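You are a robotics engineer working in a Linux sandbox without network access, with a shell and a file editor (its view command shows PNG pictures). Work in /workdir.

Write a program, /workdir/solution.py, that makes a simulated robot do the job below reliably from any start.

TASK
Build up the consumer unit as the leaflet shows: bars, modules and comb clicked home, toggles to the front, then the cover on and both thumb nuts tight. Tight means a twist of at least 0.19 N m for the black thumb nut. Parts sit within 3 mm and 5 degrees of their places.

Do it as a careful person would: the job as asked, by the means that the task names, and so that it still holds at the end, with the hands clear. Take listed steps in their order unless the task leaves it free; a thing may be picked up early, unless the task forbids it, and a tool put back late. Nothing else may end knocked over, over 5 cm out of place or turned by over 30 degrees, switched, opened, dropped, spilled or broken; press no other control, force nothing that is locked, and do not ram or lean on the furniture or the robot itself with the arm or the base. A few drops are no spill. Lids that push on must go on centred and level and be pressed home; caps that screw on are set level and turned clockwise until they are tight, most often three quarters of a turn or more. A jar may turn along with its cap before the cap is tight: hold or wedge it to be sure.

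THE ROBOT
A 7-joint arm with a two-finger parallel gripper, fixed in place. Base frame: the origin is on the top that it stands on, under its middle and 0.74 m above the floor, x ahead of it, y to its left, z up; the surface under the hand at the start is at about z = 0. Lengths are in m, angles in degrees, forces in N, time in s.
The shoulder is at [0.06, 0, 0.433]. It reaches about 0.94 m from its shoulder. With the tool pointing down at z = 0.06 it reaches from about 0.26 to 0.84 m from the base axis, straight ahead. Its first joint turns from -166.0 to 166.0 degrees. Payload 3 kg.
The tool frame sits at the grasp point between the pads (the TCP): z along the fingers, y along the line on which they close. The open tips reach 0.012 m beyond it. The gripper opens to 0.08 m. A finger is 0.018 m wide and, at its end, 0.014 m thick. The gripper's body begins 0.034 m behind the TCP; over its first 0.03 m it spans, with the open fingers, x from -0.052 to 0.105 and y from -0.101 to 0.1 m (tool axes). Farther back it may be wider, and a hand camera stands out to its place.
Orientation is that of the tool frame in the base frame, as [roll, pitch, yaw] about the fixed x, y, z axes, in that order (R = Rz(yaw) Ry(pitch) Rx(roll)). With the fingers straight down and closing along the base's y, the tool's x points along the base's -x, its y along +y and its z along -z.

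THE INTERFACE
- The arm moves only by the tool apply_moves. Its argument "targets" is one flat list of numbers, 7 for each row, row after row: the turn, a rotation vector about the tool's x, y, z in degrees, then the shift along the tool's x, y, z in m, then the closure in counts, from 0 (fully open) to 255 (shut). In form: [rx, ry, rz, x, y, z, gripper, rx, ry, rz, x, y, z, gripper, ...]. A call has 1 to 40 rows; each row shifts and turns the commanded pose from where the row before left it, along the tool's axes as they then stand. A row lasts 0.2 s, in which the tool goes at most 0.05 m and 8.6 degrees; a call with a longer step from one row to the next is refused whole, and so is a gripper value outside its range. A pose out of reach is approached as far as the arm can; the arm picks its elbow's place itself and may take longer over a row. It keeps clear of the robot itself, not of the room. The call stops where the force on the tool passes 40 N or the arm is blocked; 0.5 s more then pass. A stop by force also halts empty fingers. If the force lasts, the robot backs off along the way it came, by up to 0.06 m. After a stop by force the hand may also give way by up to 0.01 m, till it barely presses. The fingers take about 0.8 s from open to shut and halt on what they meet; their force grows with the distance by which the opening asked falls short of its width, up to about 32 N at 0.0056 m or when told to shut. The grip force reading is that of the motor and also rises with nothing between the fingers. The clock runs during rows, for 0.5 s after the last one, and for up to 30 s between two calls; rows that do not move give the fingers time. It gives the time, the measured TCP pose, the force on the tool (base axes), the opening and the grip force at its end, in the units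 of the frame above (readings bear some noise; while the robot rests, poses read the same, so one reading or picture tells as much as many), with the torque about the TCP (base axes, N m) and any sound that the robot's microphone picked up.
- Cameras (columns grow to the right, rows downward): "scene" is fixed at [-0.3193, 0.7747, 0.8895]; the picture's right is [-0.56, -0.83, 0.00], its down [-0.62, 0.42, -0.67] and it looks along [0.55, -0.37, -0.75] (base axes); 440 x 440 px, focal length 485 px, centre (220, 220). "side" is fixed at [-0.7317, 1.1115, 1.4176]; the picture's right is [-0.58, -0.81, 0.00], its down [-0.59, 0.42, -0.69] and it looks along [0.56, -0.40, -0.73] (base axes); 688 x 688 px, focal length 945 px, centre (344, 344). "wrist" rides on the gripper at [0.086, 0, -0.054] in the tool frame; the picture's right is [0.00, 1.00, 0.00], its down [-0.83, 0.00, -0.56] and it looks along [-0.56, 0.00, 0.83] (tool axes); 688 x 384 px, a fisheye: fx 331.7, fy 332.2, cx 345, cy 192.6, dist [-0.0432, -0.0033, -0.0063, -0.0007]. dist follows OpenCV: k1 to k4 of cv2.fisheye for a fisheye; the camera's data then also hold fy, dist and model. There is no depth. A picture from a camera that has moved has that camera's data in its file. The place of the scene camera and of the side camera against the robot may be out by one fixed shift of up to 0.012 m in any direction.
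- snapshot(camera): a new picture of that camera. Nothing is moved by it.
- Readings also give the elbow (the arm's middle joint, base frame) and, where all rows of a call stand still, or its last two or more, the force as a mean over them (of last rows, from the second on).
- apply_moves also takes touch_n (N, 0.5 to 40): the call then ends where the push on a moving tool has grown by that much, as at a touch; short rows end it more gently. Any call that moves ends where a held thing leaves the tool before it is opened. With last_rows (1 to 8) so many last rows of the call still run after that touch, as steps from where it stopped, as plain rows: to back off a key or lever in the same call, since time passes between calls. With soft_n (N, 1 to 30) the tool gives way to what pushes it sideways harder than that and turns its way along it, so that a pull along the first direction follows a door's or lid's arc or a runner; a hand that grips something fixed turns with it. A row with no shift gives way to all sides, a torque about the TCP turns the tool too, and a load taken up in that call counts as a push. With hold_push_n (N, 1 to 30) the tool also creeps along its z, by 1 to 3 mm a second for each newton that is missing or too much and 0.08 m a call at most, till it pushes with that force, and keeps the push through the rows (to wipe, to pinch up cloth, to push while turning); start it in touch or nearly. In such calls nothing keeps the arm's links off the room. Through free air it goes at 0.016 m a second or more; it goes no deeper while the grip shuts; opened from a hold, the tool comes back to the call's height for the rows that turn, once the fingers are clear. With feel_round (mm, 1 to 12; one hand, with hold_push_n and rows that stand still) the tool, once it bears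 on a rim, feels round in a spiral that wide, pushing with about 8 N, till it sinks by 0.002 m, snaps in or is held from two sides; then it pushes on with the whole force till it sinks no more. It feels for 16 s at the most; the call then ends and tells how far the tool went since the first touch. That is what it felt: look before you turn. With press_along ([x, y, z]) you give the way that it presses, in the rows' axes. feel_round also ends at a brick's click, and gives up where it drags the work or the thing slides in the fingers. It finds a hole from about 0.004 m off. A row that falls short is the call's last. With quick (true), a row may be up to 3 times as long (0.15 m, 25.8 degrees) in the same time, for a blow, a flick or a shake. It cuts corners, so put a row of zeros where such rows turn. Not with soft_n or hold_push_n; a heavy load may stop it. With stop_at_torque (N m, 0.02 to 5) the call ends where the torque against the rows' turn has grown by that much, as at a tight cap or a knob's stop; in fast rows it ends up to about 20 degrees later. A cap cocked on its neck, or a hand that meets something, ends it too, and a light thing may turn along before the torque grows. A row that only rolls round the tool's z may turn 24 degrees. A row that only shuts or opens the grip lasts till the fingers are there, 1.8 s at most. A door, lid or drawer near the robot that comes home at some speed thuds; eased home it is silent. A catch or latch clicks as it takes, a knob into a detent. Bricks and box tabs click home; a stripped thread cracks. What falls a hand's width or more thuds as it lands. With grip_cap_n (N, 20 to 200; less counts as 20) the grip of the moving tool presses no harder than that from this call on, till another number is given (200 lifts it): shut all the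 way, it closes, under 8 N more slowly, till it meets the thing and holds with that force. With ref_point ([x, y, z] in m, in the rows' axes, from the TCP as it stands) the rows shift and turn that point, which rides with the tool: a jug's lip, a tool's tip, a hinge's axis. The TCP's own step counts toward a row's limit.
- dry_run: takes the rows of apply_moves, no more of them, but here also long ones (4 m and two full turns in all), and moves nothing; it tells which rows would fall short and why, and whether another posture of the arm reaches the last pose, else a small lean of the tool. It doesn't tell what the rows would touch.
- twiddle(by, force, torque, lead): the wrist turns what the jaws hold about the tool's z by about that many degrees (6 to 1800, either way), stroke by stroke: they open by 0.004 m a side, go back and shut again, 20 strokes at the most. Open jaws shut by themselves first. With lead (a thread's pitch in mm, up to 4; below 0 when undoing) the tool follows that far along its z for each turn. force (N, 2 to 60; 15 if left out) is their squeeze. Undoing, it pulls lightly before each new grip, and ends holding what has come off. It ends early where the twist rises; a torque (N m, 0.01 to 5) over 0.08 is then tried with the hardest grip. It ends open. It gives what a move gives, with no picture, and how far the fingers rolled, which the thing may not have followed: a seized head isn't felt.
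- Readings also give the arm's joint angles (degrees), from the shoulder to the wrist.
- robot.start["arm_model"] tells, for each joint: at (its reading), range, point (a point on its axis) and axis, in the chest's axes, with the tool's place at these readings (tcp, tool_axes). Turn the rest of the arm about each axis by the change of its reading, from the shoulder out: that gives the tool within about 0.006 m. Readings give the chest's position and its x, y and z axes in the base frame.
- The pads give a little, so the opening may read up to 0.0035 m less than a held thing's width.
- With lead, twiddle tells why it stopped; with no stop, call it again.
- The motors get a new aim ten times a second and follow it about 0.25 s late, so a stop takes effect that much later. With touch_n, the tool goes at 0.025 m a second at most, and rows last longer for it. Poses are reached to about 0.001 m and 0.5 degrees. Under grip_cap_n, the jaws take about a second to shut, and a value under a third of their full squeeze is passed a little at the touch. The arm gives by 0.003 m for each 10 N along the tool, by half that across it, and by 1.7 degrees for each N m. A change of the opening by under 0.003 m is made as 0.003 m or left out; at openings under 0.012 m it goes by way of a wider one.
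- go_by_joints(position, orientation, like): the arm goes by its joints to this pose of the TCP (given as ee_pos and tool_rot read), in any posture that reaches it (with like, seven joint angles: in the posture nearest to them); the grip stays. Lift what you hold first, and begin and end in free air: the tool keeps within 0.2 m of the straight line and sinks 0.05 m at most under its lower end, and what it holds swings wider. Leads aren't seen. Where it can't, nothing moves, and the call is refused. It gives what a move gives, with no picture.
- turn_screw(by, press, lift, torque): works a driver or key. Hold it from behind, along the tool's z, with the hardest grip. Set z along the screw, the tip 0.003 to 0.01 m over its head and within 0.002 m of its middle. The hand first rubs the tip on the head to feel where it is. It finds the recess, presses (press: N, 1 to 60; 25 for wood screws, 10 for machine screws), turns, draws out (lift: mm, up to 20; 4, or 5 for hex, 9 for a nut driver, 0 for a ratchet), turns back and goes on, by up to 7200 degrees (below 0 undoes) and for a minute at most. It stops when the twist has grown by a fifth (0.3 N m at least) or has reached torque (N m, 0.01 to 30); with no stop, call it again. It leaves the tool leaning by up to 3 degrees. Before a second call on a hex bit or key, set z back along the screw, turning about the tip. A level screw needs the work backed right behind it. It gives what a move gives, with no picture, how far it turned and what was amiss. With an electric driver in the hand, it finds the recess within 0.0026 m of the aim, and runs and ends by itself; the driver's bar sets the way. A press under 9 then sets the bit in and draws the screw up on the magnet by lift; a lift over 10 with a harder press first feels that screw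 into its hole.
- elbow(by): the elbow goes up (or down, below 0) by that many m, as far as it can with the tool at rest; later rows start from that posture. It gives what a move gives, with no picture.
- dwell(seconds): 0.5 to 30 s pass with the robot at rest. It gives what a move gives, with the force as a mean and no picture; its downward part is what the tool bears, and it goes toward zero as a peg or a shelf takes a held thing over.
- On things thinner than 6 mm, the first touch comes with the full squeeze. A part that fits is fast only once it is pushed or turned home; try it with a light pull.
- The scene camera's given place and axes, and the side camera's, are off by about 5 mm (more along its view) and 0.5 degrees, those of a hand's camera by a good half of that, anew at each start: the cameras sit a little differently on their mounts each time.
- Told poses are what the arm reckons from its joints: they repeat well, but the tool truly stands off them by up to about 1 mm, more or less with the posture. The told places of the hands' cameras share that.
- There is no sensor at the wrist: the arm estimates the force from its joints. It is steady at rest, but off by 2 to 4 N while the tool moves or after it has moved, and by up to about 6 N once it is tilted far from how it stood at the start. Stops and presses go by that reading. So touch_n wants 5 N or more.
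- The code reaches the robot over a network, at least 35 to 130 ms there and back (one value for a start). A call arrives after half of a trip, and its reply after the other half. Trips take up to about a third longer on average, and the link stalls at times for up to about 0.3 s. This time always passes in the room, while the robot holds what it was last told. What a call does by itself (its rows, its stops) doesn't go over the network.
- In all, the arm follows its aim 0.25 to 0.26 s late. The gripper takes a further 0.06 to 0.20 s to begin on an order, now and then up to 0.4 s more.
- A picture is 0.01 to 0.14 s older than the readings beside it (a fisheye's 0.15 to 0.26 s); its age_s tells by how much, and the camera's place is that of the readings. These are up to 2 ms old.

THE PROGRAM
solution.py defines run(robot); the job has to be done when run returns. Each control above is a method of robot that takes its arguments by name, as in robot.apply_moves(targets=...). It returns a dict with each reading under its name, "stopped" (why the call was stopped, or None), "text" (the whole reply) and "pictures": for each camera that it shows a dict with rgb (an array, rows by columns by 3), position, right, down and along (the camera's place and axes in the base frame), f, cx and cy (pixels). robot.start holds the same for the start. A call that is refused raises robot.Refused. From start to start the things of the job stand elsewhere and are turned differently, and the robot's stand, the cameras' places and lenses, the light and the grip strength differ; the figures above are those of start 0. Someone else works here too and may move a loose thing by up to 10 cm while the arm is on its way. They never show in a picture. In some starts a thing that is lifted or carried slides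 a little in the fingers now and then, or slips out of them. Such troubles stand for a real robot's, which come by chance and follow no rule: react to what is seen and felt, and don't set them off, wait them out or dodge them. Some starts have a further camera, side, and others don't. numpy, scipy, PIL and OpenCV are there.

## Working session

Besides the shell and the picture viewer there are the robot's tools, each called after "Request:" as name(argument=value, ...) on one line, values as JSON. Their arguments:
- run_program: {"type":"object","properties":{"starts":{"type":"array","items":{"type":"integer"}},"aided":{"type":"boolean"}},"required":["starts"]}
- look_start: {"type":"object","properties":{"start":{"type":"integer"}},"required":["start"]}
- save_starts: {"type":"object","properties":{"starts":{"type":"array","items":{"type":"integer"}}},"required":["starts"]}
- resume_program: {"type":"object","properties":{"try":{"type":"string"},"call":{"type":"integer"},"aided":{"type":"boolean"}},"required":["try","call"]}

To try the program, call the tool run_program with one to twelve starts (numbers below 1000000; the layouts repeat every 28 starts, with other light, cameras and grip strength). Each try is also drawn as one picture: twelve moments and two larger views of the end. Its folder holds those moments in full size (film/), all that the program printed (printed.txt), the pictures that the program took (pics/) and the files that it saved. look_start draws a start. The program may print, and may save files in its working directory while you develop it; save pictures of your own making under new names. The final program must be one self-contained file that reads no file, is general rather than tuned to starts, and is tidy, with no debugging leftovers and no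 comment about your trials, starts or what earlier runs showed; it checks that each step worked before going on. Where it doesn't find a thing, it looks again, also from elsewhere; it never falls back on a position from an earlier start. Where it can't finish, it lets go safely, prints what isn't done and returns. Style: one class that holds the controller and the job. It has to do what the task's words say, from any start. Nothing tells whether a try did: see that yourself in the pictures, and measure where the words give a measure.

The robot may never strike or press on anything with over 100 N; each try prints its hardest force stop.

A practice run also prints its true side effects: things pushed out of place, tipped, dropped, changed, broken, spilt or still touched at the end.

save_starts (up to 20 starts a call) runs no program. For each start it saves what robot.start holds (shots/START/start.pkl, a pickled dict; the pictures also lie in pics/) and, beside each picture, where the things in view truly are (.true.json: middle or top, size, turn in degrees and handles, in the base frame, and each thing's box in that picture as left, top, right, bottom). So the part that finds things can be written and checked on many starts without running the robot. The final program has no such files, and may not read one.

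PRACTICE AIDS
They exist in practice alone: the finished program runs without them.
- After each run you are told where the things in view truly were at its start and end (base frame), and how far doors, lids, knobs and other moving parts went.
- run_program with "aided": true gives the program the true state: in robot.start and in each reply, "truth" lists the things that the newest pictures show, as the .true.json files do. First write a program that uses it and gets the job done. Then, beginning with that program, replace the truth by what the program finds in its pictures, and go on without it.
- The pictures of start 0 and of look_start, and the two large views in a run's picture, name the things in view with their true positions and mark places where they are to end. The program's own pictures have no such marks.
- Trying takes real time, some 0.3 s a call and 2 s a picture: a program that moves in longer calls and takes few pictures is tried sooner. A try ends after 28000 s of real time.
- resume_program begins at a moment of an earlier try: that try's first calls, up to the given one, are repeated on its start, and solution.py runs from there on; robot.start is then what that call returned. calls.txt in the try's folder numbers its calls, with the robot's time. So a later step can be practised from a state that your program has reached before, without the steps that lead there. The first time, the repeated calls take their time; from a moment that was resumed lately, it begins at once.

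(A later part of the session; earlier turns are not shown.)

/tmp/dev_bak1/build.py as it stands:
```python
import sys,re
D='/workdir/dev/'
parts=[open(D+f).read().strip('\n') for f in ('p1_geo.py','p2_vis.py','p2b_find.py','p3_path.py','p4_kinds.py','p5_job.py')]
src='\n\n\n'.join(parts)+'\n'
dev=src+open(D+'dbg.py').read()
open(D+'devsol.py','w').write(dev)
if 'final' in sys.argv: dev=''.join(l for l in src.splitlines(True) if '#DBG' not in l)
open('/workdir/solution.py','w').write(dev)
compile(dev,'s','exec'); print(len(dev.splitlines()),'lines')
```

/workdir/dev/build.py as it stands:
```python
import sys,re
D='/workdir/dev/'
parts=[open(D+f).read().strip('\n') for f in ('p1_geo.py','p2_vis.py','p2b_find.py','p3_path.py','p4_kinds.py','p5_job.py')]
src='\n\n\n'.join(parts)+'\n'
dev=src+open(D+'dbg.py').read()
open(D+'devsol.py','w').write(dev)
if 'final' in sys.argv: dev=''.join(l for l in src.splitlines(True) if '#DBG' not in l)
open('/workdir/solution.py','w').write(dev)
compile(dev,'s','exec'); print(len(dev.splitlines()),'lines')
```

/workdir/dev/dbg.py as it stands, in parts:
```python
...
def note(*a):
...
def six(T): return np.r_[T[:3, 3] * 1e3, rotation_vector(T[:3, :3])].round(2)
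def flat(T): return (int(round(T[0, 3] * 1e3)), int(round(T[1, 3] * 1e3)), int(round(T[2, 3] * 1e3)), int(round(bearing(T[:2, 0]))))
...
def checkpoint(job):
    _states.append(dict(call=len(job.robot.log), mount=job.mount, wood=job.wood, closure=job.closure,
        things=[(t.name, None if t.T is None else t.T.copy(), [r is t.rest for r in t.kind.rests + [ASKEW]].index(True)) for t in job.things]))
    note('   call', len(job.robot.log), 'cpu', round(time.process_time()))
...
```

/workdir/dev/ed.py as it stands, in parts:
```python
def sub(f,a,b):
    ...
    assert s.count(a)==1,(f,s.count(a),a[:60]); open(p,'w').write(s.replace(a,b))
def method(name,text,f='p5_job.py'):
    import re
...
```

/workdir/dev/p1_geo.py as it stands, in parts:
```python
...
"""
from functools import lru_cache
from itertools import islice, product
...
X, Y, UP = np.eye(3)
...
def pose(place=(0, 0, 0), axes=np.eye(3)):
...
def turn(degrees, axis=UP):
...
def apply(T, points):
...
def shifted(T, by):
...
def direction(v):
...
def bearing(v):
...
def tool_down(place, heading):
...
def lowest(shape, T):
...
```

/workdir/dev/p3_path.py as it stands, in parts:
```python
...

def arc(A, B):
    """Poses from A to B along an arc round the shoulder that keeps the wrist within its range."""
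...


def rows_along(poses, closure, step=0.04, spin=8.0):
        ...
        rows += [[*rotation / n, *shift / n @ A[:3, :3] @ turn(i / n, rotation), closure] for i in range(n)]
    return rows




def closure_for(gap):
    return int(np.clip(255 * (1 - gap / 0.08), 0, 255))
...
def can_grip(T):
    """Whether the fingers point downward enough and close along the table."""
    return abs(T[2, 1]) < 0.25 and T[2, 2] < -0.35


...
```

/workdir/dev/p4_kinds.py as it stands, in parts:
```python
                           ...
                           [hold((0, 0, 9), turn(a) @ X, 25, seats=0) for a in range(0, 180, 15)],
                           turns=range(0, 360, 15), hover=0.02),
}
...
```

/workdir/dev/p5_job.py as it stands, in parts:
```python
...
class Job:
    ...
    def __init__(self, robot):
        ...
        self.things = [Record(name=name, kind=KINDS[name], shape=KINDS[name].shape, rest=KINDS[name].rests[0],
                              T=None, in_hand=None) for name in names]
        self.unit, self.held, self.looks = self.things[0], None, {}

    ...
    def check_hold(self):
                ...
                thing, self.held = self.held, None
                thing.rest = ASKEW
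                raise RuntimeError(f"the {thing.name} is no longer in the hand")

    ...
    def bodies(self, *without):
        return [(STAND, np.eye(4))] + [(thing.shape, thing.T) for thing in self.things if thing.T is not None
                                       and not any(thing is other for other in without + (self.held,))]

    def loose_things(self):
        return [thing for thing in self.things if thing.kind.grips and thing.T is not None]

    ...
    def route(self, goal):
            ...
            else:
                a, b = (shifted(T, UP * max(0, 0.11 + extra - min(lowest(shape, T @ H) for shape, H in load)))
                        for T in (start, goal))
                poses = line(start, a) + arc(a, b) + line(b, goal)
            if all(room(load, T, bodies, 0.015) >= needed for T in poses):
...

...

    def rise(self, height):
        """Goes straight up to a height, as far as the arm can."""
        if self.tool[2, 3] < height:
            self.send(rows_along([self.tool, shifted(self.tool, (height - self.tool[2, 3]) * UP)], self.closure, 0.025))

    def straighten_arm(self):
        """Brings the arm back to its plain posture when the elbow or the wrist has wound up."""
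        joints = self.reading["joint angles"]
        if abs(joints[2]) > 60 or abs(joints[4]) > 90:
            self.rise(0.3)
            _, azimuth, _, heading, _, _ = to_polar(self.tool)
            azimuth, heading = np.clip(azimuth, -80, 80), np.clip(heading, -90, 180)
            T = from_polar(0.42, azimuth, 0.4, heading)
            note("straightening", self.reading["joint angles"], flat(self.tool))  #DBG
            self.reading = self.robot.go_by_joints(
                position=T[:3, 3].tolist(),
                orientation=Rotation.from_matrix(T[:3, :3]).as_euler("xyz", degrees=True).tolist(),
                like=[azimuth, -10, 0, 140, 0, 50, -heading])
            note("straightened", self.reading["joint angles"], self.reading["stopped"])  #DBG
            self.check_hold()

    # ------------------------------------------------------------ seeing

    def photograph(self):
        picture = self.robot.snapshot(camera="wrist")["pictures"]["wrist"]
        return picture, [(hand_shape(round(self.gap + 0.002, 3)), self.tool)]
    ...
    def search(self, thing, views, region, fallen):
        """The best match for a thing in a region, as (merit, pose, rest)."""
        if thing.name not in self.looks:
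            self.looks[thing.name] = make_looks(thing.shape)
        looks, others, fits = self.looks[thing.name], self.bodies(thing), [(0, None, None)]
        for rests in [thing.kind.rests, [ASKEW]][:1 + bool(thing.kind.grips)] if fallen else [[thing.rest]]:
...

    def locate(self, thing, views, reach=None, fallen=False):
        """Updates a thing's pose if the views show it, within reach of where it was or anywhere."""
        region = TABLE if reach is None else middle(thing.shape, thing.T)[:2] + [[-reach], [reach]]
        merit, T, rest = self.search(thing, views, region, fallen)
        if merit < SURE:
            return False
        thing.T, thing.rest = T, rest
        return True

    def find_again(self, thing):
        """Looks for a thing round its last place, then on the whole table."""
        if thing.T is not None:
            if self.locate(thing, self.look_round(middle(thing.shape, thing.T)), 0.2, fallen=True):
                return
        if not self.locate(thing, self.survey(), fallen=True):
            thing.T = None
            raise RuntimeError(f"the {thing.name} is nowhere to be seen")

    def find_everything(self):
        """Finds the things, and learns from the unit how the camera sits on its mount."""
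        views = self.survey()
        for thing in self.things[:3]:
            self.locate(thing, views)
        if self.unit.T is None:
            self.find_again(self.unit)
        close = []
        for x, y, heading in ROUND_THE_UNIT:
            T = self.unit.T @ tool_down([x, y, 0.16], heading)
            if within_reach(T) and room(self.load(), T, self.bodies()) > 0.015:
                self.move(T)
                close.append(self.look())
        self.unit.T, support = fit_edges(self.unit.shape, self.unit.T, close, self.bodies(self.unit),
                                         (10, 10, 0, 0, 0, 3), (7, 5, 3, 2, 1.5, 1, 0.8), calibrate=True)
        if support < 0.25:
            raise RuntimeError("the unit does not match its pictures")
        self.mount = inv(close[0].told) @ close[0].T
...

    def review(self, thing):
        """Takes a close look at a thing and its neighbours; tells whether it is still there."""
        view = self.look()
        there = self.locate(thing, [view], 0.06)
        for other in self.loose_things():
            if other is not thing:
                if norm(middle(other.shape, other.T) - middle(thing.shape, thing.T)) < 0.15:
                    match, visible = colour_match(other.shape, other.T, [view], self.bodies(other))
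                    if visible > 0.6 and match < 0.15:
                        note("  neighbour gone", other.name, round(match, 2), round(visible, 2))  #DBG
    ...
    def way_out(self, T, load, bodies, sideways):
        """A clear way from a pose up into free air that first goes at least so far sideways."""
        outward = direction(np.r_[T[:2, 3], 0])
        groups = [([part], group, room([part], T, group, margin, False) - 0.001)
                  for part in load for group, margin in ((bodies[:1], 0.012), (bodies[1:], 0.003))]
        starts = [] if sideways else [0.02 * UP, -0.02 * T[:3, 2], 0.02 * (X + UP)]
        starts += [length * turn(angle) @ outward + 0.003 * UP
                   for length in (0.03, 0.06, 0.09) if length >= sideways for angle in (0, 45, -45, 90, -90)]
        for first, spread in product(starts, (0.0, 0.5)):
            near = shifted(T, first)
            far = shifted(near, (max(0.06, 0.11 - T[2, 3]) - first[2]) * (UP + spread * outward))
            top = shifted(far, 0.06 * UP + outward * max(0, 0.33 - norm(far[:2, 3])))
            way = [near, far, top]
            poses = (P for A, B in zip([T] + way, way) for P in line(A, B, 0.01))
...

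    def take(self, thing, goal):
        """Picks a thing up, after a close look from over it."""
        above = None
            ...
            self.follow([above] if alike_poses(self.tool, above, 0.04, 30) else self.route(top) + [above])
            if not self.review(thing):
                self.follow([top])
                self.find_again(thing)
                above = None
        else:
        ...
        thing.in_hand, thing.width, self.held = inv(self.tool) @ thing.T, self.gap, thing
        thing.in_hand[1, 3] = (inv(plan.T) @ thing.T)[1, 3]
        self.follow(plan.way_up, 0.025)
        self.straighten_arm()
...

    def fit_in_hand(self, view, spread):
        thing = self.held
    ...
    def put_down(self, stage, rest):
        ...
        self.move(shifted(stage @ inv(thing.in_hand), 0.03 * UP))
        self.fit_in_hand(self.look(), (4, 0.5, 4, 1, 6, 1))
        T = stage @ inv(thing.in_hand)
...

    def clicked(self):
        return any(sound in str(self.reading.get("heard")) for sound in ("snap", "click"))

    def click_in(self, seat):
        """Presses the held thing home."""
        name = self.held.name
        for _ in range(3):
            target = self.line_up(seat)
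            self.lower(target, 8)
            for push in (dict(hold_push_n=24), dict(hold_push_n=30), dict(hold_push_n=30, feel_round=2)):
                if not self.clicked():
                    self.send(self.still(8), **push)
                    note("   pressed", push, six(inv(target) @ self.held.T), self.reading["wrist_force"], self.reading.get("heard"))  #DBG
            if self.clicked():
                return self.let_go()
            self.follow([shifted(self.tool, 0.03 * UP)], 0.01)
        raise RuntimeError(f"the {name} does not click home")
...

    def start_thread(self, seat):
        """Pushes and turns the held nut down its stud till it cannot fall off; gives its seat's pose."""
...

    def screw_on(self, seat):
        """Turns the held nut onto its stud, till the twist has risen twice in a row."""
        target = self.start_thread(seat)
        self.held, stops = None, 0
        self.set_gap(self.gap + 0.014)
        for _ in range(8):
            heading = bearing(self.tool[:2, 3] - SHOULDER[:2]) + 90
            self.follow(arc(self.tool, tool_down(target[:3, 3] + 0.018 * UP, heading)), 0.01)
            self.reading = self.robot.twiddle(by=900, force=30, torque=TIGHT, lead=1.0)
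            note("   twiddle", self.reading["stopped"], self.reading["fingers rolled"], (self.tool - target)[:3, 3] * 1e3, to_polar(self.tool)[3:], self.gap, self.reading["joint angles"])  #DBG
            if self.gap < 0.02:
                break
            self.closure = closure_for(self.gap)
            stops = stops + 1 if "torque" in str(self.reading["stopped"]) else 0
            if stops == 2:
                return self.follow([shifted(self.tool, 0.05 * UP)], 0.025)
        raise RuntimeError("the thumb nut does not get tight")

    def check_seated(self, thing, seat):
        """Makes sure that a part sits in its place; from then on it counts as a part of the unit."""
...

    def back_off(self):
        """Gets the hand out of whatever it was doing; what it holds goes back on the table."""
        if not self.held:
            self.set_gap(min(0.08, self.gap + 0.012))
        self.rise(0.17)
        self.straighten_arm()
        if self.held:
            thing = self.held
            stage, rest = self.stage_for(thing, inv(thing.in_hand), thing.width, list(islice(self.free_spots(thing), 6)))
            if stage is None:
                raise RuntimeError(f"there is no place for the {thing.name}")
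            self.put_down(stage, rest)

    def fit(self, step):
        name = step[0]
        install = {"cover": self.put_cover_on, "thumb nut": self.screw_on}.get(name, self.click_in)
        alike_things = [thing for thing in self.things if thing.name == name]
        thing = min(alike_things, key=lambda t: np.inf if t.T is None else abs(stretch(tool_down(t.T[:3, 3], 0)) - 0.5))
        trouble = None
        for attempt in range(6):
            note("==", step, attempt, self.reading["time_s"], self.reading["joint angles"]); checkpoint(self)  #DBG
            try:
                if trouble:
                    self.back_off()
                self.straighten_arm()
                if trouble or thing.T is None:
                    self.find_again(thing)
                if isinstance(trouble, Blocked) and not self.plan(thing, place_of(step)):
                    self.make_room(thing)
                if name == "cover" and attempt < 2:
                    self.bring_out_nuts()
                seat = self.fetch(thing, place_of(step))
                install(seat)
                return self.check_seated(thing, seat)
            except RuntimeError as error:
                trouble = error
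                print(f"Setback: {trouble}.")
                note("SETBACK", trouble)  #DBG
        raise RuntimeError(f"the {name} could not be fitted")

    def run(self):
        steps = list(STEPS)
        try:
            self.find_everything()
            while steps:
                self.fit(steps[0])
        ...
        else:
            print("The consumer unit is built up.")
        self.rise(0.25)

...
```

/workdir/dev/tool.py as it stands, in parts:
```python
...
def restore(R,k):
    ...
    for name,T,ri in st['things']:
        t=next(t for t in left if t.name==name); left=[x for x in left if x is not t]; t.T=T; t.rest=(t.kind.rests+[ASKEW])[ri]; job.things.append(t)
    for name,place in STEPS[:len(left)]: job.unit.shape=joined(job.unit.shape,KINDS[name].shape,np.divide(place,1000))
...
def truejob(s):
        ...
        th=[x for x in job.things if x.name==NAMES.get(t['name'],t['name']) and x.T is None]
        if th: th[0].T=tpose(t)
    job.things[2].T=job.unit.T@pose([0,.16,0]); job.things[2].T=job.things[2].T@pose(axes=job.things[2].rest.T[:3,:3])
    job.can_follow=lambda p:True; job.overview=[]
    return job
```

View /workdir/v/m.png

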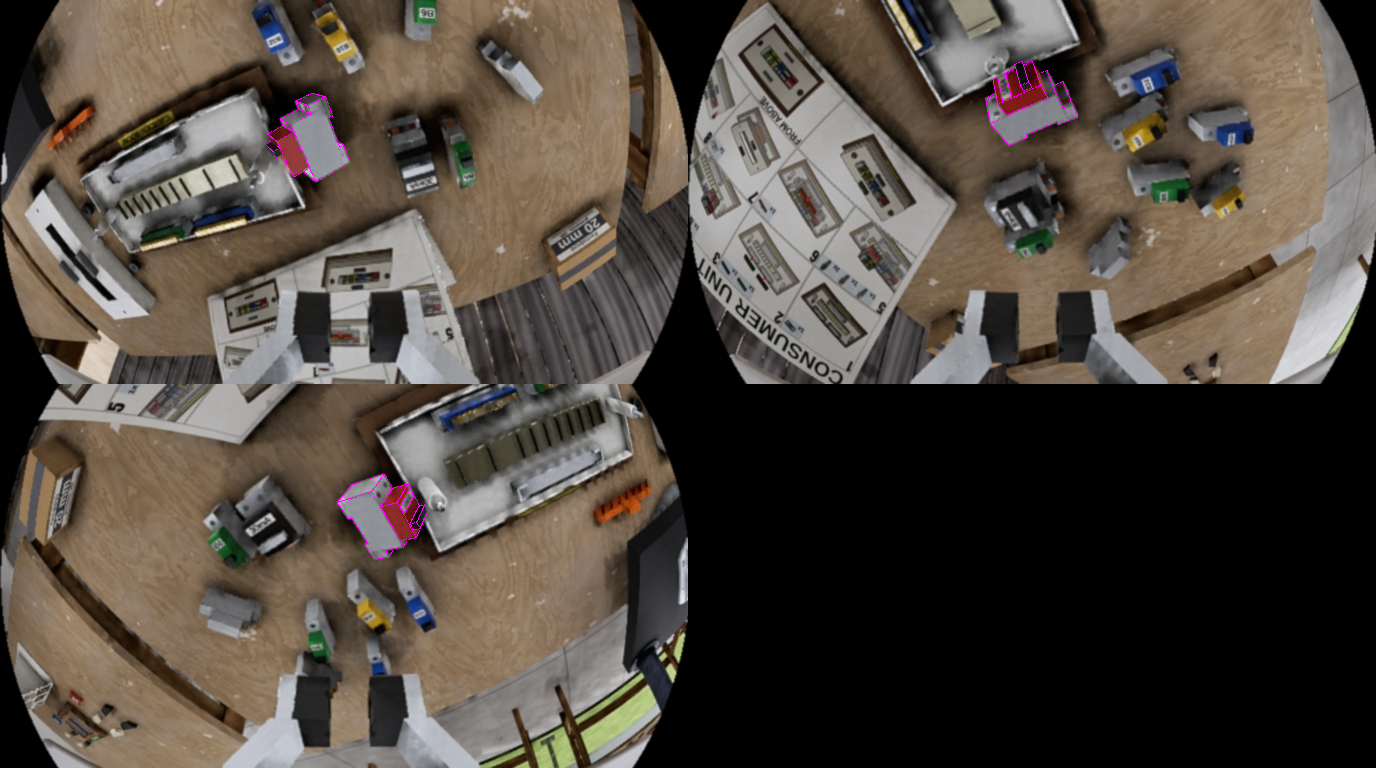

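```bash
cd /workdir; cat > /tmp/e.py <<'E'
exec(open('/workdir/dev/ed.py').read())
J='p5_job.py'; P='p3_path.py'; K='p4_kinds.py'
sub(P,'''def arc(A, B):''','''def outward(T):
    return direction(np.r_[T[:2, 3] - SHOULDER[:2], 0])


def eased(T):
    """The pose, moved outward till the arm is no longer folded tightly."""
    while stretch(T) < 0.27:
        T = shifted(T, 0.005 * outward(T))
    return T


def arc(A, B):''')
sub(P,'return abs(T[2, 1]) < 0.25 and T[2, 2] < -0.35','return abs(T[2, 1]) < 0.65 and T[2, 2] < -0.35')
sub(P,'''    return rows




def closure_for''','''    return rows


def closure_for''')
sub(K,'''                           turns=range(0, 360, 15), hover=0.02),''','''                           ups=[(0, UP), (1, X), (2, -UP)], turns=range(0, 360, 15), hover=0.02),''')
sub(J,'''                              T=None, in_hand=None) for name in names]''','''                              T=None, known=False, views=[], in_hand=None) for name in names]''')
sub(J,'''                thing.rest = ASKEW
''','''                thing.rest, thing.known = ASKEW, False
''')
sub(J,'''for thing in self.things if thing.T is not None
                                       and not any''','''for thing in self.things if thing.known
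                                       and not any''')
sub(J,'if thing.kind.grips and thing.T is not None]','if thing.kind.grips and thing.known]')
sub(J,'''                a, b = (shifted(T, UP * max(0, 0.11 + extra - min(lowest(shape, T @ H) for shape, H in load)))
                        for T in (start, goal))
                poses = line(start, a) + arc(a, b) + line(b, goal)''','''                a, b = (shifted(T, UP * max(0, 0.11 + extra - min(lowest(shape, T @ H) for shape, H in load)))
                        for T in (start, goal))
                poses = line(start, a) + line(a, eased(a)) + list(map(eased, arc(a, b))) + line(eased(b), b) + line(b, goal)''')
method('rise','''
    def rise(self, height):
        """Goes up out of the things to a height, as far as the arm can."""
        if self.tool[2, 3] < 0.13:
            way = self.way_out(self.tool, self.load(), self.bodies(), 0) or [shifted(self.tool, 0.1 * UP)]
            self.send(rows_along([self.tool] + way, self.closure, 0.02))
        top = eased(shifted(self.tool, max(0, height - self.tool[2, 3]) * UP))
        self.send(rows_along([self.tool, top], self.closure, 0.025))
''')
method('straighten_arm','''
    def straighten_arm(self):
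        """Brings the arm back to its plain posture when the elbow or the wrist has wound up."""
        for radius, height in ((0.42, 0.4), (0.55, 0.35), (0.5, 0.5)):
            joints = self.reading["joint angles"]
            if abs(joints[2]) < 60 and abs(joints[4]) < 90:
                return
            self.rise(0.28)
            _, azimuth, _, heading, _, _ = to_polar(self.tool)
            azimuth, heading = np.clip(azimuth, -80, 80), np.clip(heading, -90, 180)
            T = from_polar(radius, azimuth, height, heading)
            note("straightening", joints, self.reading["joint angles"], flat(self.tool))  #DBG
            with suppress(self.robot.Refused):
                self.reading = self.robot.go_by_joints(
                    position=T[:3, 3].tolist(),
                    orientation=Rotation.from_matrix(T[:3, :3]).as_euler("xyz", degrees=True).tolist(),
                    like=[azimuth, -10, 0, 140, 0, 50, -heading])
            note("straightened", self.reading["joint angles"], self.reading["stopped"])  #DBG
            self.check_hold()
''')
sub('p1_geo.py','from functools import lru_cache','from contextlib import suppress\nfrom functools import lru_cache')
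sub(J,'''        if thing.name not in self.looks:
            self.looks[thing.name] = make_looks(thing.shape)
        looks, others, fits = self.looks[thing.name], self.bodies(thing), [(0, None, None)]''','''        key = thing.name, len(thing.shape.paint)
        if key not in self.looks:
            self.looks[key] = make_looks(thing.shape)
        looks, others, fits = self.looks[key], self.bodies(thing), [(0, None, None)]''')
method('locate','''
    def locate(self, thing, views, reach=None, fallen=False):
        """Updates a thing's pose if the views show it, within reach of where it was or anywhere."""
        region = TABLE if reach is None else middle(thing.shape, thing.T)[:2] + [[-reach], [reach]]
        merit, T, rest = self.search(thing, views, region, fallen)
        thing.known = merit > SURE
        if thing.known:
            thing.T, thing.rest = T, rest
        return thing.known
''')
method('find_again','''
    def find_again(self, thing):
        """Looks for a thing in any pose: round its last place, then on the whole table and closer up."""
        for attempt in range(2):
            if attempt or thing.T is None:
                merit, T, rest = self.search(thing, self.survey(), TABLE, True)
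                if not merit:
                    break
                thing.T, thing.rest = T, rest
            thing.known = False
            views = self.look_round(middle(thing.shape, thing.T))
            if self.locate(thing, views, 0.2, fallen=True):
                thing.views = views
                return self.check_neighbours(thing, views)
        raise RuntimeError(f"the {thing.name} is nowhere to be seen")

    def check_neighbours(self, thing, views):
        """Looks for those of a thing's neighbours that no longer show in their places."""
        for other in self.loose_things():
            if other is not thing and norm(middle(other.shape, other.T) - middle(thing.shape, thing.T)) < 0.15:
                match, visible = colour_match(other.shape, other.T, views, self.bodies(other))
                if visible > 0.6 and match < 0.15:
                    note("  neighbour gone", other.name, round(match, 2), round(visible, 2))  #DBG
                    with suppress(RuntimeError):
                        self.find_again(other)
''')
method('review','''
    def review(self, thing):
        """Takes a close look at a thing and its neighbours; tells whether it is still there."""
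        view = self.look()
        if not self.locate(thing, [view] + thing.views, 0.06, fallen=bool(thing.views)):
            return False
        self.check_neighbours(thing, [view])
        return True
''')
sub(J,'''        if self.unit.T is None:
            self.find_again(self.unit)''','''        if not self.unit.known:
            self.find_again(self.unit)''')
sub(J,'''        outward = direction(np.r_[T[:2, 3], 0])
''','')
sub(J,'length * turn(angle) @ outward + 0.003','length * turn(angle) @ outward(T) + 0.003')
sub(J,'''        for first, spread in product(starts, (0.0, 0.5)):
            near = shifted(T, first)
            far = shifted(near, (max(0.06, 0.11 - T[2, 3]) - first[2]) * (UP + spread * outward))
            top = shifted(far, 0.06 * UP + outward * max(0, 0.33 - norm(far[:2, 3])))
            way = [near, far, top]''','''        lift = max(0.06, 0.11 - T[2, 3])
        for first, spread in product(starts, (0.6, 0) if stretch(shifted(T, lift * UP)) < 0.25 else (0, 0.6)):
            near = shifted(T, first)
            far = shifted(near, (lift - first[2]) * (UP + spread * outward(T)))
            way = [near, far, eased(shifted(far, 0.06 * UP))]''')
sub(J,'''            if not self.review(thing):
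                self.follow([top])
                self.find_again(thing)
                above = None''','''            if not self.review(thing):
                self.find_again(thing)
                above = None''')
sub(J,'''    def take(self, thing, goal):
        """Picks a thing up, after a close look from over it."""''','''    def grasp(self, thing, goal):
        """Shuts the fingers on a thing, after a close look from over it."""''')
sub(J,'''        thing.in_hand[1, 3] = (inv(plan.T) @ thing.T)[1, 3]
        self.follow(plan.way_up, 0.025)''','''        thing.in_hand[1, 3], thing.views = (inv(plan.T) @ thing.T)[1, 3], []
        return plan

    def take(self, thing, goal):
        plan = self.grasp(thing, goal)
        self.follow(plan.way_up, 0.025)''')
method('fit_in_hand','''
    def fit_in_hand(self, view):
        """Measures how the held thing sits between the pads; it may have slid or swung there."""
        thing, tool, bodies = self.held, self.tool, self.bodies()
        starts = [pose([x, 0, z], turn(a, Y)) for x, z, a in product((0, -0.008, 0.008), (0, 0.008), (0, -15, 15, -30, 30))]
        fits = []
        for start in starts:
            fits.append(settle(thing.shape, tool @ start @ thing.in_hand, [view], bodies, (4, 0.5, 4, 1, 6, 1), tool))
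            if fits[0][1] > 0.5:
                break
        thing.T, quality = max(fits, key=lambda fit: fit[1])
        note("   in hand", six(thing.in_hand @ inv(inv(tool) @ thing.T)), round(quality, 2), round(fits[0][1], 2) if len(fits) > 1 else "")  #DBG
        thing.in_hand = inv(tool) @ thing.T
''')
sub(J,'self.fit_in_hand(self.look(), (4, 0.5, 4, 1, 6, 1))','self.fit_in_hand(self.look())')
method('line_up','''
    def come_over(self, seat):
        """Brings the held thing high over its seat, and makes sure of the unit's place."""
        thing, unit = self.held, self.unit
        for _ in range(3):
            self.move(unit.T @ shifted(seat, UP * (thing.kind.hover + 0.06)) @ inv(thing.in_hand))
            view = self.look()
            self.fit_in_hand(view)
            others = self.bodies(unit) + [(thing.shape, thing.T)]
            T, quality = settle(unit.shape, unit.T, [view], others, (3, 3, 0, 0, 0, 1))
            note("   unit", six(inv(unit.T) @ T), round(quality, 2))  #DBG
            if quality > 0.42:
                unit.T = T
                return
            self.find_again(unit)
        raise RuntimeError("the unit does not match its pictures")

    def line_up(self, seat):
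        """Brings the held thing right over its seat; gives the seat's pose as last seen."""
        self.come_over(seat)
        thing, seen, share = self.held, self.unit.T, 1
        hover, foot = shifted(seat, thing.kind.hover * UP), thing.shape.corners[thing.shape.corners[:, 2] < 0.001]
        for _ in range(6):
            goal = seen @ hover @ inv(thing.in_hand)
            if goal[2, 2] > -np.cos(np.radians(15)) or room(self.load()[:1], shifted(goal, -thing.kind.hover * UP), self.bodies()) < 0:
                raise RuntimeError(f"the {thing.name} has slid too far in the fingers")
            self.follow([between(self.tool, goal, share)], 0.015)
            view = self.look()
            self.fit_in_hand(view)
            seen = self.unit_near(view, seat, [(thing.shape, thing.T)])
            error = inv(seen @ hover) @ thing.T
            miss = np.abs(apply(error, foot) - foot)[:, :2].max()
            note("   error", six(error), round(miss * 1000, 2), "unit", six(inv(self.unit.T) @ seen))  #DBG
            if miss < thing.kind.play:
                break
            share = 0.7 if miss < 0.002 else 1
        return seen @ seat
''')
method('clicked','''
    def clicked(self):
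        return any(sound in str(self.reading.get("heard")) for sound in ("snap", "click"))

    def press(self):
        """Presses on the held thing, harder and harder; tells whether it clicked."""
        for push in (dict(hold_push_n=24), dict(hold_push_n=30), dict(hold_push_n=30, feel_round=2)):
            if self.clicked():
                break
            self.send(self.still(8), **push)
            note("   pressed", push, flat(self.tool), self.reading["wrist_force"], self.reading.get("heard"))  #DBG
        return self.clicked()
''')
method('click_in','''
    def click_in(self, seat):
        """Presses the held thing home."""
        for _ in range(3):
            target = self.line_up(seat)
            if self.lower(target, 8) > 0.005:
                self.send(self.still(6), hold_push_n=8, feel_round=2)
                note("   felt", six(inv(target) @ self.held.T), self.reading["stopped"])  #DBG
            if (self.held.T - target)[2, 3] < 0.005 and self.press():
                return self.let_go()
            self.follow([shifted(self.tool, 0.03 * UP)], 0.01)
        raise RuntimeError(f"the {self.held.name} does not click home")
''')
method('start_thread','''
    def screw_on(self, seat):
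        """Pushes and turns the held nut down its stud till it cannot fall off, and tightens it."""
        for _ in range(3):
            target = self.line_up(seat)
            self.lower(target, 6)
            self.send(self.still(6), hold_push_n=8, feel_round=3)
            note("   felt", six(inv(target) @ self.held.T), self.reading["stopped"], self.reading["wrist_force"])  #DBG
            roll = np.clip(to_polar(self.tool)[3] + 110, 0, 200)
            self.send([[0, 0, roll / 25, 0, 0, 0, self.closure]] * 25, hold_push_n=6)
            note("   rolled", roll, six(inv(target) @ self.held.T), self.reading["stopped"], self.reading["wrist_force"])  #DBG
            if (self.held.T - target)[2, 3] < 0.009:
                return self.tighten(target)
            self.follow([shifted(self.tool, 0.03 * UP)], 0.01)
        raise RuntimeError("the thumb nut does not go onto its stud")
''')
s=open('/workdir/dev/p5_job.py').read()
a=s.index('    def screw_on(self, seat):\n        """Turns the held nut onto'); b=s.index('    def check_seated')
s=s[:a]+'''    def tighten(self, target):
        """Turns the nut between the fingers till the twist has risen twice in a row."""
        self.held, stops = None, 0
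        self.set_gap(self.gap + 0.014)
        for _ in range(8):
            self.follow(arc(self.tool, tool_down(target[:3, 3] + 0.017 * UP, bearing(outward(target)) + 90)), 0.01)
            self.reading = self.robot.twiddle(by=900, force=30, torque=TIGHT, lead=1.0)
            note("   twiddle", self.reading["stopped"], self.reading["fingers rolled"], (self.tool - target)[:3, 3] * 1e3, to_polar(self.tool)[3:], self.gap, self.reading["joint angles"])  #DBG
            if self.gap < 0.02:
                break
            self.closure = closure_for(self.gap)
            stops = stops + 1 if "torque" in str(self.reading["stopped"]) else 0
            if stops == 2:
                return self.follow([shifted(self.tool, 0.05 * UP)], 0.025)
        raise RuntimeError("the thumb nut does not get tight")

    def finish_in_place(self, thing, seat):
        """Presses home or tightens a thing that already sits in its place."""
        self.grasp(thing, seat)
        if thing.name == "thumb nut":
            return self.tighten(self.unit.T @ seat)
        if thing.name != "cover":
            self.press()
        self.let_go()

'''+s[b:]
open('/workdir/dev/p5_job.py','w').write(s)
method('back_off','''
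    def back_off(self):
        """Gets the hand out of whatever it was doing; what it holds goes back on the table."""
        if not self.held:
            self.set_gap(min(0.08, self.gap + 0.012))
        self.rise(0.17)
        self.straighten_arm()
        if self.held:
            thing = self.held
            self.fit_in_hand(self.look())
            stage, rest = self.stage_for(thing, inv(thing.in_hand), thing.width, list(islice(self.free_spots(thing), 6)))
            if stage is None:
                raise RuntimeError(f"there is no place for the {thing.name}")
            self.put_down(stage, rest)

    def leave(self):
        """Ends with an empty hand, clear of everything."""
        with suppress(RuntimeError):
            self.back_off()
        if self.held:
            down = rows_along([self.tool, shifted(self.tool, -self.tool[2, 3] * UP)], self.closure, 0.01)
            with suppress(RuntimeError):
                self.send(down, touch_n=6)
                self.let_go()
        self.rise(0.25)

    def seat_under(self, thing, goal):
        """The thing's pose in the unit, if it sits at its goal already."""
        slack = 0.004 * UP if thing.name == "thumb nut" else 0
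        seats = (goal @ pose(axes=turn(angle)) for angle in thing.kind.turns)
        return next((seat for seat in seats
                     if alike_poses(thing.T, shifted(self.unit.T @ seat, slack), 0.003 + norm(slack), 10)), None)
''')
method('fit','''
    def fit(self, step):
        name, goal = step[0], place_of(step)
        install = {"cover": self.put_cover_on, "thumb nut": self.screw_on}.get(name, self.click_in)
        thing = min((thing for thing in self.things if thing.name == name),
                    key=lambda t: abs(stretch(tool_down(t.T[:3, 3], 0)) - 0.5) if t.known else np.inf)
        trouble = None
        for attempt in range(7):
            note("==", step, attempt, self.reading["time_s"], self.reading["joint angles"]); checkpoint(self)  #DBG
            try:
                if trouble:
                    self.back_off()
                self.straighten_arm()
                if trouble or not thing.known:
                    self.find_again(thing)
                seat = self.seat_under(thing, goal)
                if seat is not None:
                    self.finish_in_place(thing, seat)
                else:
                    if isinstance(trouble, Blocked) and not self.plan(thing, goal):
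                        self.make_room(thing)
                    if name == "cover" and attempt < 3:
                        self.bring_out_nuts()
                    seat = self.fetch(thing, goal)
                    install(seat)
                return self.check_seated(thing, seat)
            except RuntimeError as error:
                trouble = error
                print(f"Setback: {trouble}.")
                note("SETBACK", trouble)  #DBG
        raise RuntimeError(f"the {name} could not be fitted")
''')
sub(J,'''            print("The consumer unit is built up.")
        self.rise(0.25)''','''            print("The consumer unit is built up.")
        self.leave()''')
sub('dbg.py','''things=[(t.name, None if t.T is None else t.T.copy(), [r is t.rest for r in t.kind.rests + [ASKEW]].index(True)) for t in job.things]))''','''known=[t.known for t in job.things],
        things=[(t.name, None if t.T is None else t.T.copy(), [r is t.rest for r in t.kind.rests + [ASKEW]].index(True)) for t in job.things]))''')
sub('tool.py','t.rest=(t.kind.rests+[ASKEW])[ri];','t.rest=(t.kind.rests+[ASKEW])[ri]; t.known=st["known"][len(job.things)] if "known" in st else T is not None;')
sub('tool.py','if th: th[0].T=tpose(t)','if th: th[0].T=tpose(t); th[0].known=True')
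sub('tool.py','job.can_follow=lambda','job.things[2].known=True; job.can_follow=lambda')
E
python3 /tmp/e.py; sed -i 's/th.T=T$/th.T=T; th.known=True/; s/job.unit.T=st\[.things.\]\[0\]\[1\]/&; job.unit.known=True/' /tmp/reg.py; python3 dev/build.py; grep -h "lowered" runs/02[03]*/notes.txt | awk '{gsub(/[\[\],]/," "); print $4}' | sort -n | awk '{printf "%s ",$1}'; echo;  grep -h "   unit" runs/02[03]*/notes.txt | awk '{print $NF}' | sort -n | head -12 | xargs;  grep -h "in hand" runs/02[03]*/notes.txt | awk '{print $NF}' | sort -n | head -22 | xargs; grep -h "mount" runs/02[03]*/notes.txt;  grep -h "search leaflet" runs/023*/notes.txt | cut -c1-100
```

```text
1528 lines
0.55 0.56 0.61 0.66 0.69 0.74 0.81 0.9 1.19 1.4 1.44 1.66 1.75 1.78 1.85 2.15 2.34 2.5 3.02 3.03 3.05 3.24 3.31 3.34 3.35 3.36 3.91 3.95 3.98 3.99 4.08 4.13 4.15 4.16 4.17 4.23 4.32 4.37 4.38 4.57 4.57 4.62 4.63 4.66 4.74 4.78 4.82 4.9 5.01 5.08 5.12 5.2 5.33 5.46 6.6 12.48 13.13 13.35 
0.44 0.48 0.6 0.61 0.62 0.62 0.63 0.63 0.63 0.63 0.63 0.63
0.46 0.46 0.51 0.52 0.52 0.53 0.53 0.54 0.54 0.55 0.56 0.56 0.56 0.57 0.57 0.57 0.57 0.57 0.59 0.59 0.59 0.59
mount [0.35 5.01 3.07 0.24 0.38 0.5 ] unit (458, -35, 0, -130) 0.7 5
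mount [ 0.4   0.76 -1.2   0.23  0.12  0.16] unit (467, -59, 0, -134) 0.71 5
mount [ 0.05  0.6   2.24 -0.1   0.05  0.06] unit (334, 301, 0, -94) 0.75 5
mount [ 2.57  3.96  2.91 -0.13  0.04 -0.08] unit (457, 91, 0, -135) 0.75 5
mount [ 1.79  1.68 -1.97  0.16  0.15 -0.1 ] unit (358, 277, 0, -90) 0.7 5
mount [ 0.42  1.08 -3.93 -0.16 -0.16 -0.11] unit (452, -44, 0, -142) 0.75 5
  search leaflet [(0.61, (534, 383, 2, -81)), (0.25, (-100, 684, 2, 90)), (0.25, (-100, 665, 2, 90))
  search leaflet [(0.62, (535, 383, 2, -81)), (0.62, (535, 382, 2, -81)), (0.53, (544, 323, 2, -81))
  search leaflet [(0.39, (609, -13, 2, -132)), (0.33, (562, -75, 2, -131)), (0.25, (727, -120, 2, 50
  search leaflet [(0.62, (603, -18, 2, -130)), (0.48, (572, -56, 2, -130)), (0.45, (676, 65, 2, -131
  search leaflet [(0.35, (514, 297, 2, -88)), (0.24, (-98, 655, 2, 90)), (0.23, (-98, 675, 2, 90))]
  search leaflet [(0.52, (514, 350, 2, -89)), (0.48, (514, 305, 2, -89)), (0.27, (-100, 622, 2, 91))
  search leaflet [(0.61, (569, -157, 2, -129)), (0.43, (507, -232, 2, -129)), (0.22, (609, -133, 2, 
  search leaflet [(0.58, (569, -157, 2, -129)), (0.58, (569, -157, 2, -129)), (0.47, (511, -229, 2, 
```

```bash
cd /workdir; cat runs/02[03]*/notes.txt | awk '/^==/{n=$2$3} /lowered/{gsub(/[\[\],]/," "); a[n]=a[n]" "$4} /^   unit/{u[n]=u[n]" "$NF} END{for(k in a) print k,a[k],"| unit",u[k]}' | sed "s/[(',]//g" | sort | cut -c1-170
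sed -i 's/if self.lower(target, 8) > 0.005:/if self.lower(target, 8) > 0.007:/; s/if (self.held.T - target)\[2, 3\] < 0.005 and self.press/if (self.held.T - target)[2, 3] < 0.007 and self.press/; s/if quality > 0.42:/if quality > 0.35:/' dev/p5_job.py; python3 dev/build.py
```

```text
blankmodule  4.63 4.32 | unit  0.77 0.65
blankmodule  4.78 4.15 | unit  0.69 0.65
bluebreaker  3.35 3.31 3.91 4.66 | unit  0.76 0.76 0.64 0.65
bluebreaker  3.36 4.37 3.34 4.82 | unit  0.66 0.65 0.66 0.66
comb20  0.66 0.69 | unit  0.75 0.67
comb20  0.74 0.9 | unit  0.68 0.69
cover0  0.56 0.55 | unit  0.44
cover0  0.81 0.61 | unit  0.48
earthbar  1.44 2.34 | unit  0.68 0.66
earthbar  1.66 1.85 1.78 | unit  0.66 0.68 0.66
greenbreaker  3.98 4.23 4.74 3.02 | unit  0.73 0.72 0.63 0.63
greenbreaker  4.57 3.95 3.99 4.08 | unit  0.63 0.66 0.66 0.65
mainisolator  5.2 5.33 | unit  0.63 0.63
mainisolator  6.6 5.46 | unit  0.74 0.6
neutralbar  1.19 4.38 2.5 1.4 | unit  0.71 0.73 0.67 0.72
neutralbar  1.75 2.15 | unit  0.74 0.69
thumbnut  12.48 13.13 | unit  0.83 0.79
thumbnut  13.35 | unit  0.81
tripmodule  5.08 4.9 | unit  0.65 0.65
tripmodule  5.12 5.01 | unit  0.75 0.62
yellowbreaker  4.13 3.03 3.05 4.57 | unit  0.77 0.76 0.61 0.62
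yellowbreaker  4.62 3.24 4.17 4.16 | unit  0.63 0.66 0.65 0.66
1528 lines
```

Request:
run_program(starts=[0,2,10,19], aided=true)

```text
start 0: the program ran to its end; ended at 441 s after 166 calls; force stops 0; side effects: none; picture: runs/024_start0/film.png
truly, at the start (base frame, m): consumer unit middle [0.334, 0.3, 0.045], turned -94.0 degrees; white front cover middle [0.375, -0.052, 0.031], turned 1.0 degrees; main isolator middle [0.362, 0.546, 0.037], turned -98.0 degrees; trip module middle [0.412, 0.609, 0.037], turned -92.0 degrees; blue breaker middle [0.216, 0.532, 0.037], turned -91.0 degrees; blue breaker middle [0.141, 0.636, 0.037], turned -105.0 degrees; yellow breaker middle [0.248, 0.583, 0.037], turned -84.0 degrees; green breaker middle [0.243, 0.671, 0.037], turned -110.0 degrees; yellow breaker middle [0.167, 0.733, 0.037], turned -77.0 degrees; green breaker middle [0.424, 0.662, 0.037], turned -92.0 degrees; blank module middle [0.347, 0.751, 0.033], turned -59.0 degrees; blue neutral bar middle [0.181, 0.438, 0.013], turned -76.0 degrees; green earth bar middle [0.159, 0.312, 0.013], turned -105.0 degrees; orange busbar comb middle [0.17, 0.162, 0.02], turned -95.0 degrees; black thumb nut middle [0.296, 0.074, 0.008], turned -91.0 degrees; black thumb nut middle [0.441, 0.078, 0.008], turned -78.0 degrees
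truly, at the end (base frame, m): consumer unit middle [0.334, 0.3, 0.045], turned -94.0 degrees; white front cover middle [0.375, -0.052, 0.031], turned 1.0 degrees; main isolator middle [0.341, 0.39, 0.062], turned -94.0 degrees; trip module middle [0.46, 0.574, 0.019], turned -70.0 degrees; blue breaker middle [0.216, 0.532, 0.037], turned -91.0 degrees; blue breaker middle [0.141, 0.636, 0.037], turned -105.0 degrees; yellow breaker middle [0.248, 0.583, 0.037], turned -84.0 degrees; green breaker middle [0.243, 0.671, 0.037], turned -110.0 degrees; yellow breaker middle [0.167, 0.733, 0.037], turned -77.0 degrees; green breaker middle [0.419, 0.71, 0.009], turned 83.0 degrees; blank module middle [0.347, 0.751, 0.033], turned -59.0 degrees; blue neutral bar middle [0.399, 0.355, 0.043], turned -94.0 degrees; green earth bar middle [0.389, 0.236, 0.043], turned 85.0 degrees; orange busbar comb middle [0.17, 0.162, 0.02], turned -95.0 degrees; black thumb nut middle [0.296, 0.074, 0.008], turned -91.0 degrees; black thumb nut middle [0.441, 0.078, 0.008], turned -78.0 degrees
Setback: the trip module is no longer in the hand.
Setback: the hand cannot get at the trip module.
Setback: the hand cannot get at the green breaker.
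Setback: the hand cannot get at the trip module.
Setback: the hand cannot get at the trip module.
Setback: the hand cannot get at the trip module.
Setback: the hand cannot get at the trip module.
Stopped: the trip module could not be fitted. Not fitted: trip module, blue breaker, blue breaker, yellow breaker, green breaker, yellow breaker, green breaker, blank module, comb, cover, thumb nut, thumb nut.
time 440.5 calls 166 cpu 147

start 2: the program ran to its end; ended at 1064 s after 401 calls; force stops 0; side effects: none; picture: runs/024_start2/film.png
truly, at the start (base frame, m): consumer unit middle [0.452, -0.044, 0.045], turned -142.0 degrees; white front cover middle [0.157, -0.266, 0.031], turned -42.0 degrees; main isolator middle [0.624, 0.117, 0.037], turned -131.0 degrees; trip module middle [0.734, 0.049, 0.037], turned -136.0 degrees; blue breaker middle [0.552, 0.192, 0.037], turned -145.0 degrees; blue breaker middle [0.536, 0.358, 0.037], turned -145.0 degrees; yellow breaker middle [0.603, 0.215, 0.037], turned -139.0 degrees; green breaker middle [0.459, 0.275, 0.037], turned -121.0 degrees; yellow breaker middle [0.627, 0.284, 0.037], turned -112.0 degrees; green breaker middle [0.718, 0.224, 0.037], turned -140.0 degrees; blank module middle [0.842, 0.172, 0.033], turned -141.0 degrees; blue neutral bar middle [0.384, 0.222, 0.013], turned -162.0 degrees; green earth bar middle [0.27, 0.071, 0.013], turned -135.0 degrees; orange busbar comb middle [0.267, 0.001, 0.02], turned -131.0 degrees; black thumb nut middle [0.178, -0.074, 0.008], turned -133.0 degrees; black thumb nut middle [0.299, -0.237, 0.008], turned -131.0 degrees
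truly, at the end (base frame, m): consumer unit middle [0.449, -0.044, 0.045], turned -142.0 degrees; white front cover middle [0.45, -0.045, 0.062], turned 38.0 degrees; main isolator middle [0.521, 0.011, 0.062], turned -142.0 degrees; trip module middle [0.489, -0.013, 0.062], turned -143.0 degrees; blue breaker middle [0.465, -0.032, 0.062], turned -142.0 degrees; blue breaker middle [0.449, -0.045, 0.062], turned -142.0 degrees; yellow breaker middle [0.434, -0.057, 0.062], turned -142.0 degrees; green breaker middle [0.417, -0.069, 0.062], turned -142.0 degrees; yellow breaker middle [0.402, -0.081, 0.062], turned -142.0 degrees; green breaker middle [0.386, -0.093, 0.062], turned -142.0 degrees; blank module middle [0.37, -0.105, 0.058], turned -142.0 degrees; blue neutral bar middle [0.533, -0.055, 0.043], turned -142.0 degrees; green earth bar middle [0.438, -0.128, 0.043], turned -142.0 degrees; orange busbar comb middle [0.405, -0.02, 0.05], turned -143.0 degrees; black thumb nut middle [0.33, -0.136, 0.083], turned 49.0 degrees; black thumb nut middle [0.568, 0.047, 0.083], turned -131.0 degrees
The consumer unit is built up.
time 1064.3 calls 401 cpu 95

start 10: the program ran to its end; ended at 1225 s after 497 calls; force stops 0; side effects: none; picture: runs/024_start10/film.png
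truly, at the start (base frame, m): consumer unit middle [0.458, 0.091, 0.045], turned -135.0 degrees; white front cover middle [0.262, -0.244, 0.031], turned -31.0 degrees; main isolator middle [0.673, 0.225, 0.037], turned -116.0 degrees; trip module middle [0.721, 0.294, 0.037], turned -137.0 degrees; blue breaker middle [0.537, 0.345, 0.037], turned -119.0 degrees; blue breaker middle [0.662, 0.436, 0.037], turned -139.0 degrees; yellow breaker middle [0.588, 0.376, 0.037], turned -131.0 degrees; green breaker middle [0.516, 0.458, 0.037], turned -105.0 degrees; yellow breaker middle [0.615, 0.538, 0.037], turned -160.0 degrees; green breaker middle [0.774, 0.312, 0.037], turned -133.0 degrees; blank module middle [0.749, 0.434, 0.033], turned -111.0 degrees; blue neutral bar middle [0.39, 0.346, 0.013], turned -125.0 degrees; green earth bar middle [0.401, 0.28, 0.013], turned -131.0 degrees; orange busbar comb middle [0.216, 0.133, 0.02], turned -139.0 degrees; black thumb nut middle [0.181, 0.03, 0.008], turned -132.0 degrees; black thumb nut middle [0.264, -0.025, 0.008], turned -137.0 degrees
truly, at the end (base frame, m): consumer unit middle [0.457, 0.091, 0.045], turned -135.0 degrees; white front cover middle [0.458, 0.091, 0.062], turned 45.0 degrees; main isolator middle [0.521, 0.155, 0.062], turned -135.0 degrees; trip module middle [0.493, 0.127, 0.062], turned -135.0 degrees; blue breaker middle [0.471, 0.105, 0.062], turned -135.0 degrees; blue breaker middle [0.457, 0.091, 0.062], turned -135.0 degrees; yellow breaker middle [0.443, 0.077, 0.062], turned -135.0 degrees; green breaker middle [0.429, 0.063, 0.062], turned -135.0 degrees; yellow breaker middle [0.415, 0.049, 0.062], turned -135.0 degrees; green breaker middle [0.401, 0.035, 0.062],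 turned -135.0 degrees; blank module middle [0.386, 0.02, 0.058], turned -135.0 degrees; blue neutral bar middle [0.542, 0.091, 0.043], turned -135.0 degrees; green earth bar middle [0.457, 0.006, 0.043], turned -135.0 degrees; orange busbar comb middle [0.41, 0.11, 0.05], turned -135.0 degrees; black thumb nut middle [0.181, 0.03, 0.008], turned -132.0 degrees; black thumb nut middle [0.564, 0.197, 0.083], turned 107.0 degrees
Setback: the hand stopped 75 mm and 0 degrees short.
Setback: the hand stopped 69 mm and 0 degrees short.
Setback: the hand stopped 74 mm and 0 degrees short.
Setback: the hand cannot get at the thumb nut.
Setback: the hand cannot get at the thumb nut.
Setback: the hand cannot get at the thumb nut.
Setback: the hand cannot get at the thumb nut.
Setback: the hand cannot get at the thumb nut.
Setback: the hand cannot get at the thumb nut.
Setback: the hand cannot get at the thumb nut.
Stopped: the thumb nut could not be fitted. Not fitted: thumb nut.
time 1224.8 calls 497 cpu 192

start 19: the program ran to its end; ended at 1060 s after 487 calls; force stops 0; side effects: none; picture: runs/024_start19/film.png
truly, at the start (base frame, m): consumer unit middle [0.325, 0.295, 0.045], turned -88.0 degrees; white front cover middle [0.339, -0.102, 0.031], turned 9.0 degrees; main isolator middle [0.353, 0.543, 0.037], turned -83.0 degrees; trip module middle [0.348, 0.619, 0.037], turned -79.0 degrees; blue breaker middle [0.108, 0.441, 0.037], turned -102.0 degrees; blue breaker middle [0.194, 0.683, 0.037], turned -92.0 degrees; yellow breaker middle [0.219, 0.559, 0.037], turned -108.0 degrees; green breaker middle [0.165, 0.622, 0.037], turned -74.0 degrees; yellow breaker middle [0.232, 0.733, 0.037], turned -71.0 degrees; green breaker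 middle [0.481, 0.667, 0.037], turned -112.0 degrees; blank module middle [0.395, 0.739, 0.033], turned -72.0 degrees; blue neutral bar middle [0.137, 0.357, 0.013], turned -83.0 degrees; green earth bar middle [0.182, 0.381, 0.013], turned -95.0 degrees; orange busbar comb middle [0.174, 0.209, 0.02], turned -88.0 degrees; black thumb nut middle [0.158, 0.075, 0.008], turned -120.0 degrees; black thumb nut middle [0.459, 0.073, 0.008], turned -81.0 degrees
truly, at the end (base frame, m): consumer unit middle [0.324, 0.295, 0.045], turned -88.0 degrees; white front cover middle [0.324, 0.295, 0.062], turned 92.0 degrees; main isolator middle [0.321, 0.385, 0.062], turned -88.0 degrees; trip module middle [0.322, 0.345, 0.062], turned -88.0 degrees; blue breaker middle [0.324, 0.315, 0.062], turned -88.0 degrees; blue breaker middle [0.325, 0.295, 0.062], turned -88.0 degrees; yellow breaker middle [0.325, 0.275, 0.062], turned -88.0 degrees; green breaker middle [0.326, 0.255, 0.062], turned -88.0 degrees; yellow breaker middle [0.327, 0.235, 0.062], turned -88.0 degrees; green breaker middle [0.328, 0.215, 0.062], turned -88.0 degrees; blank module middle [0.328, 0.195, 0.058], turned -88.0 degrees; blue neutral bar middle [0.382, 0.357, 0.043], turned -88.0 degrees; green earth bar middle [0.386, 0.237, 0.043], turned -88.0 degrees; orange busbar comb middle [0.278, 0.273, 0.05], turned -88.0 degrees; black thumb nut middle [0.158, 0.075, 0.008], turned -120.0 degrees; black thumb nut middle [0.319, 0.445, 0.083], turned -100.0 degrees
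Setback: the hand cannot get at the thumb nut.
Setback: the hand cannot get at the thumb nut.
Setback: the hand cannot get at the thumb nut.
Setback: the hand cannot get at the thumb nut.
Setback: the hand cannot get at the thumb nut.
Setback: the hand cannot get at the thumb nut.
Setback: the hand cannot get at the thumb nut.
Setback: the hand cannot get at the thumb nut.
Stopped: the thumb nut could not be fitted. Not fitted: thumb nut.
time 1060.3 calls 487 cpu 183
```

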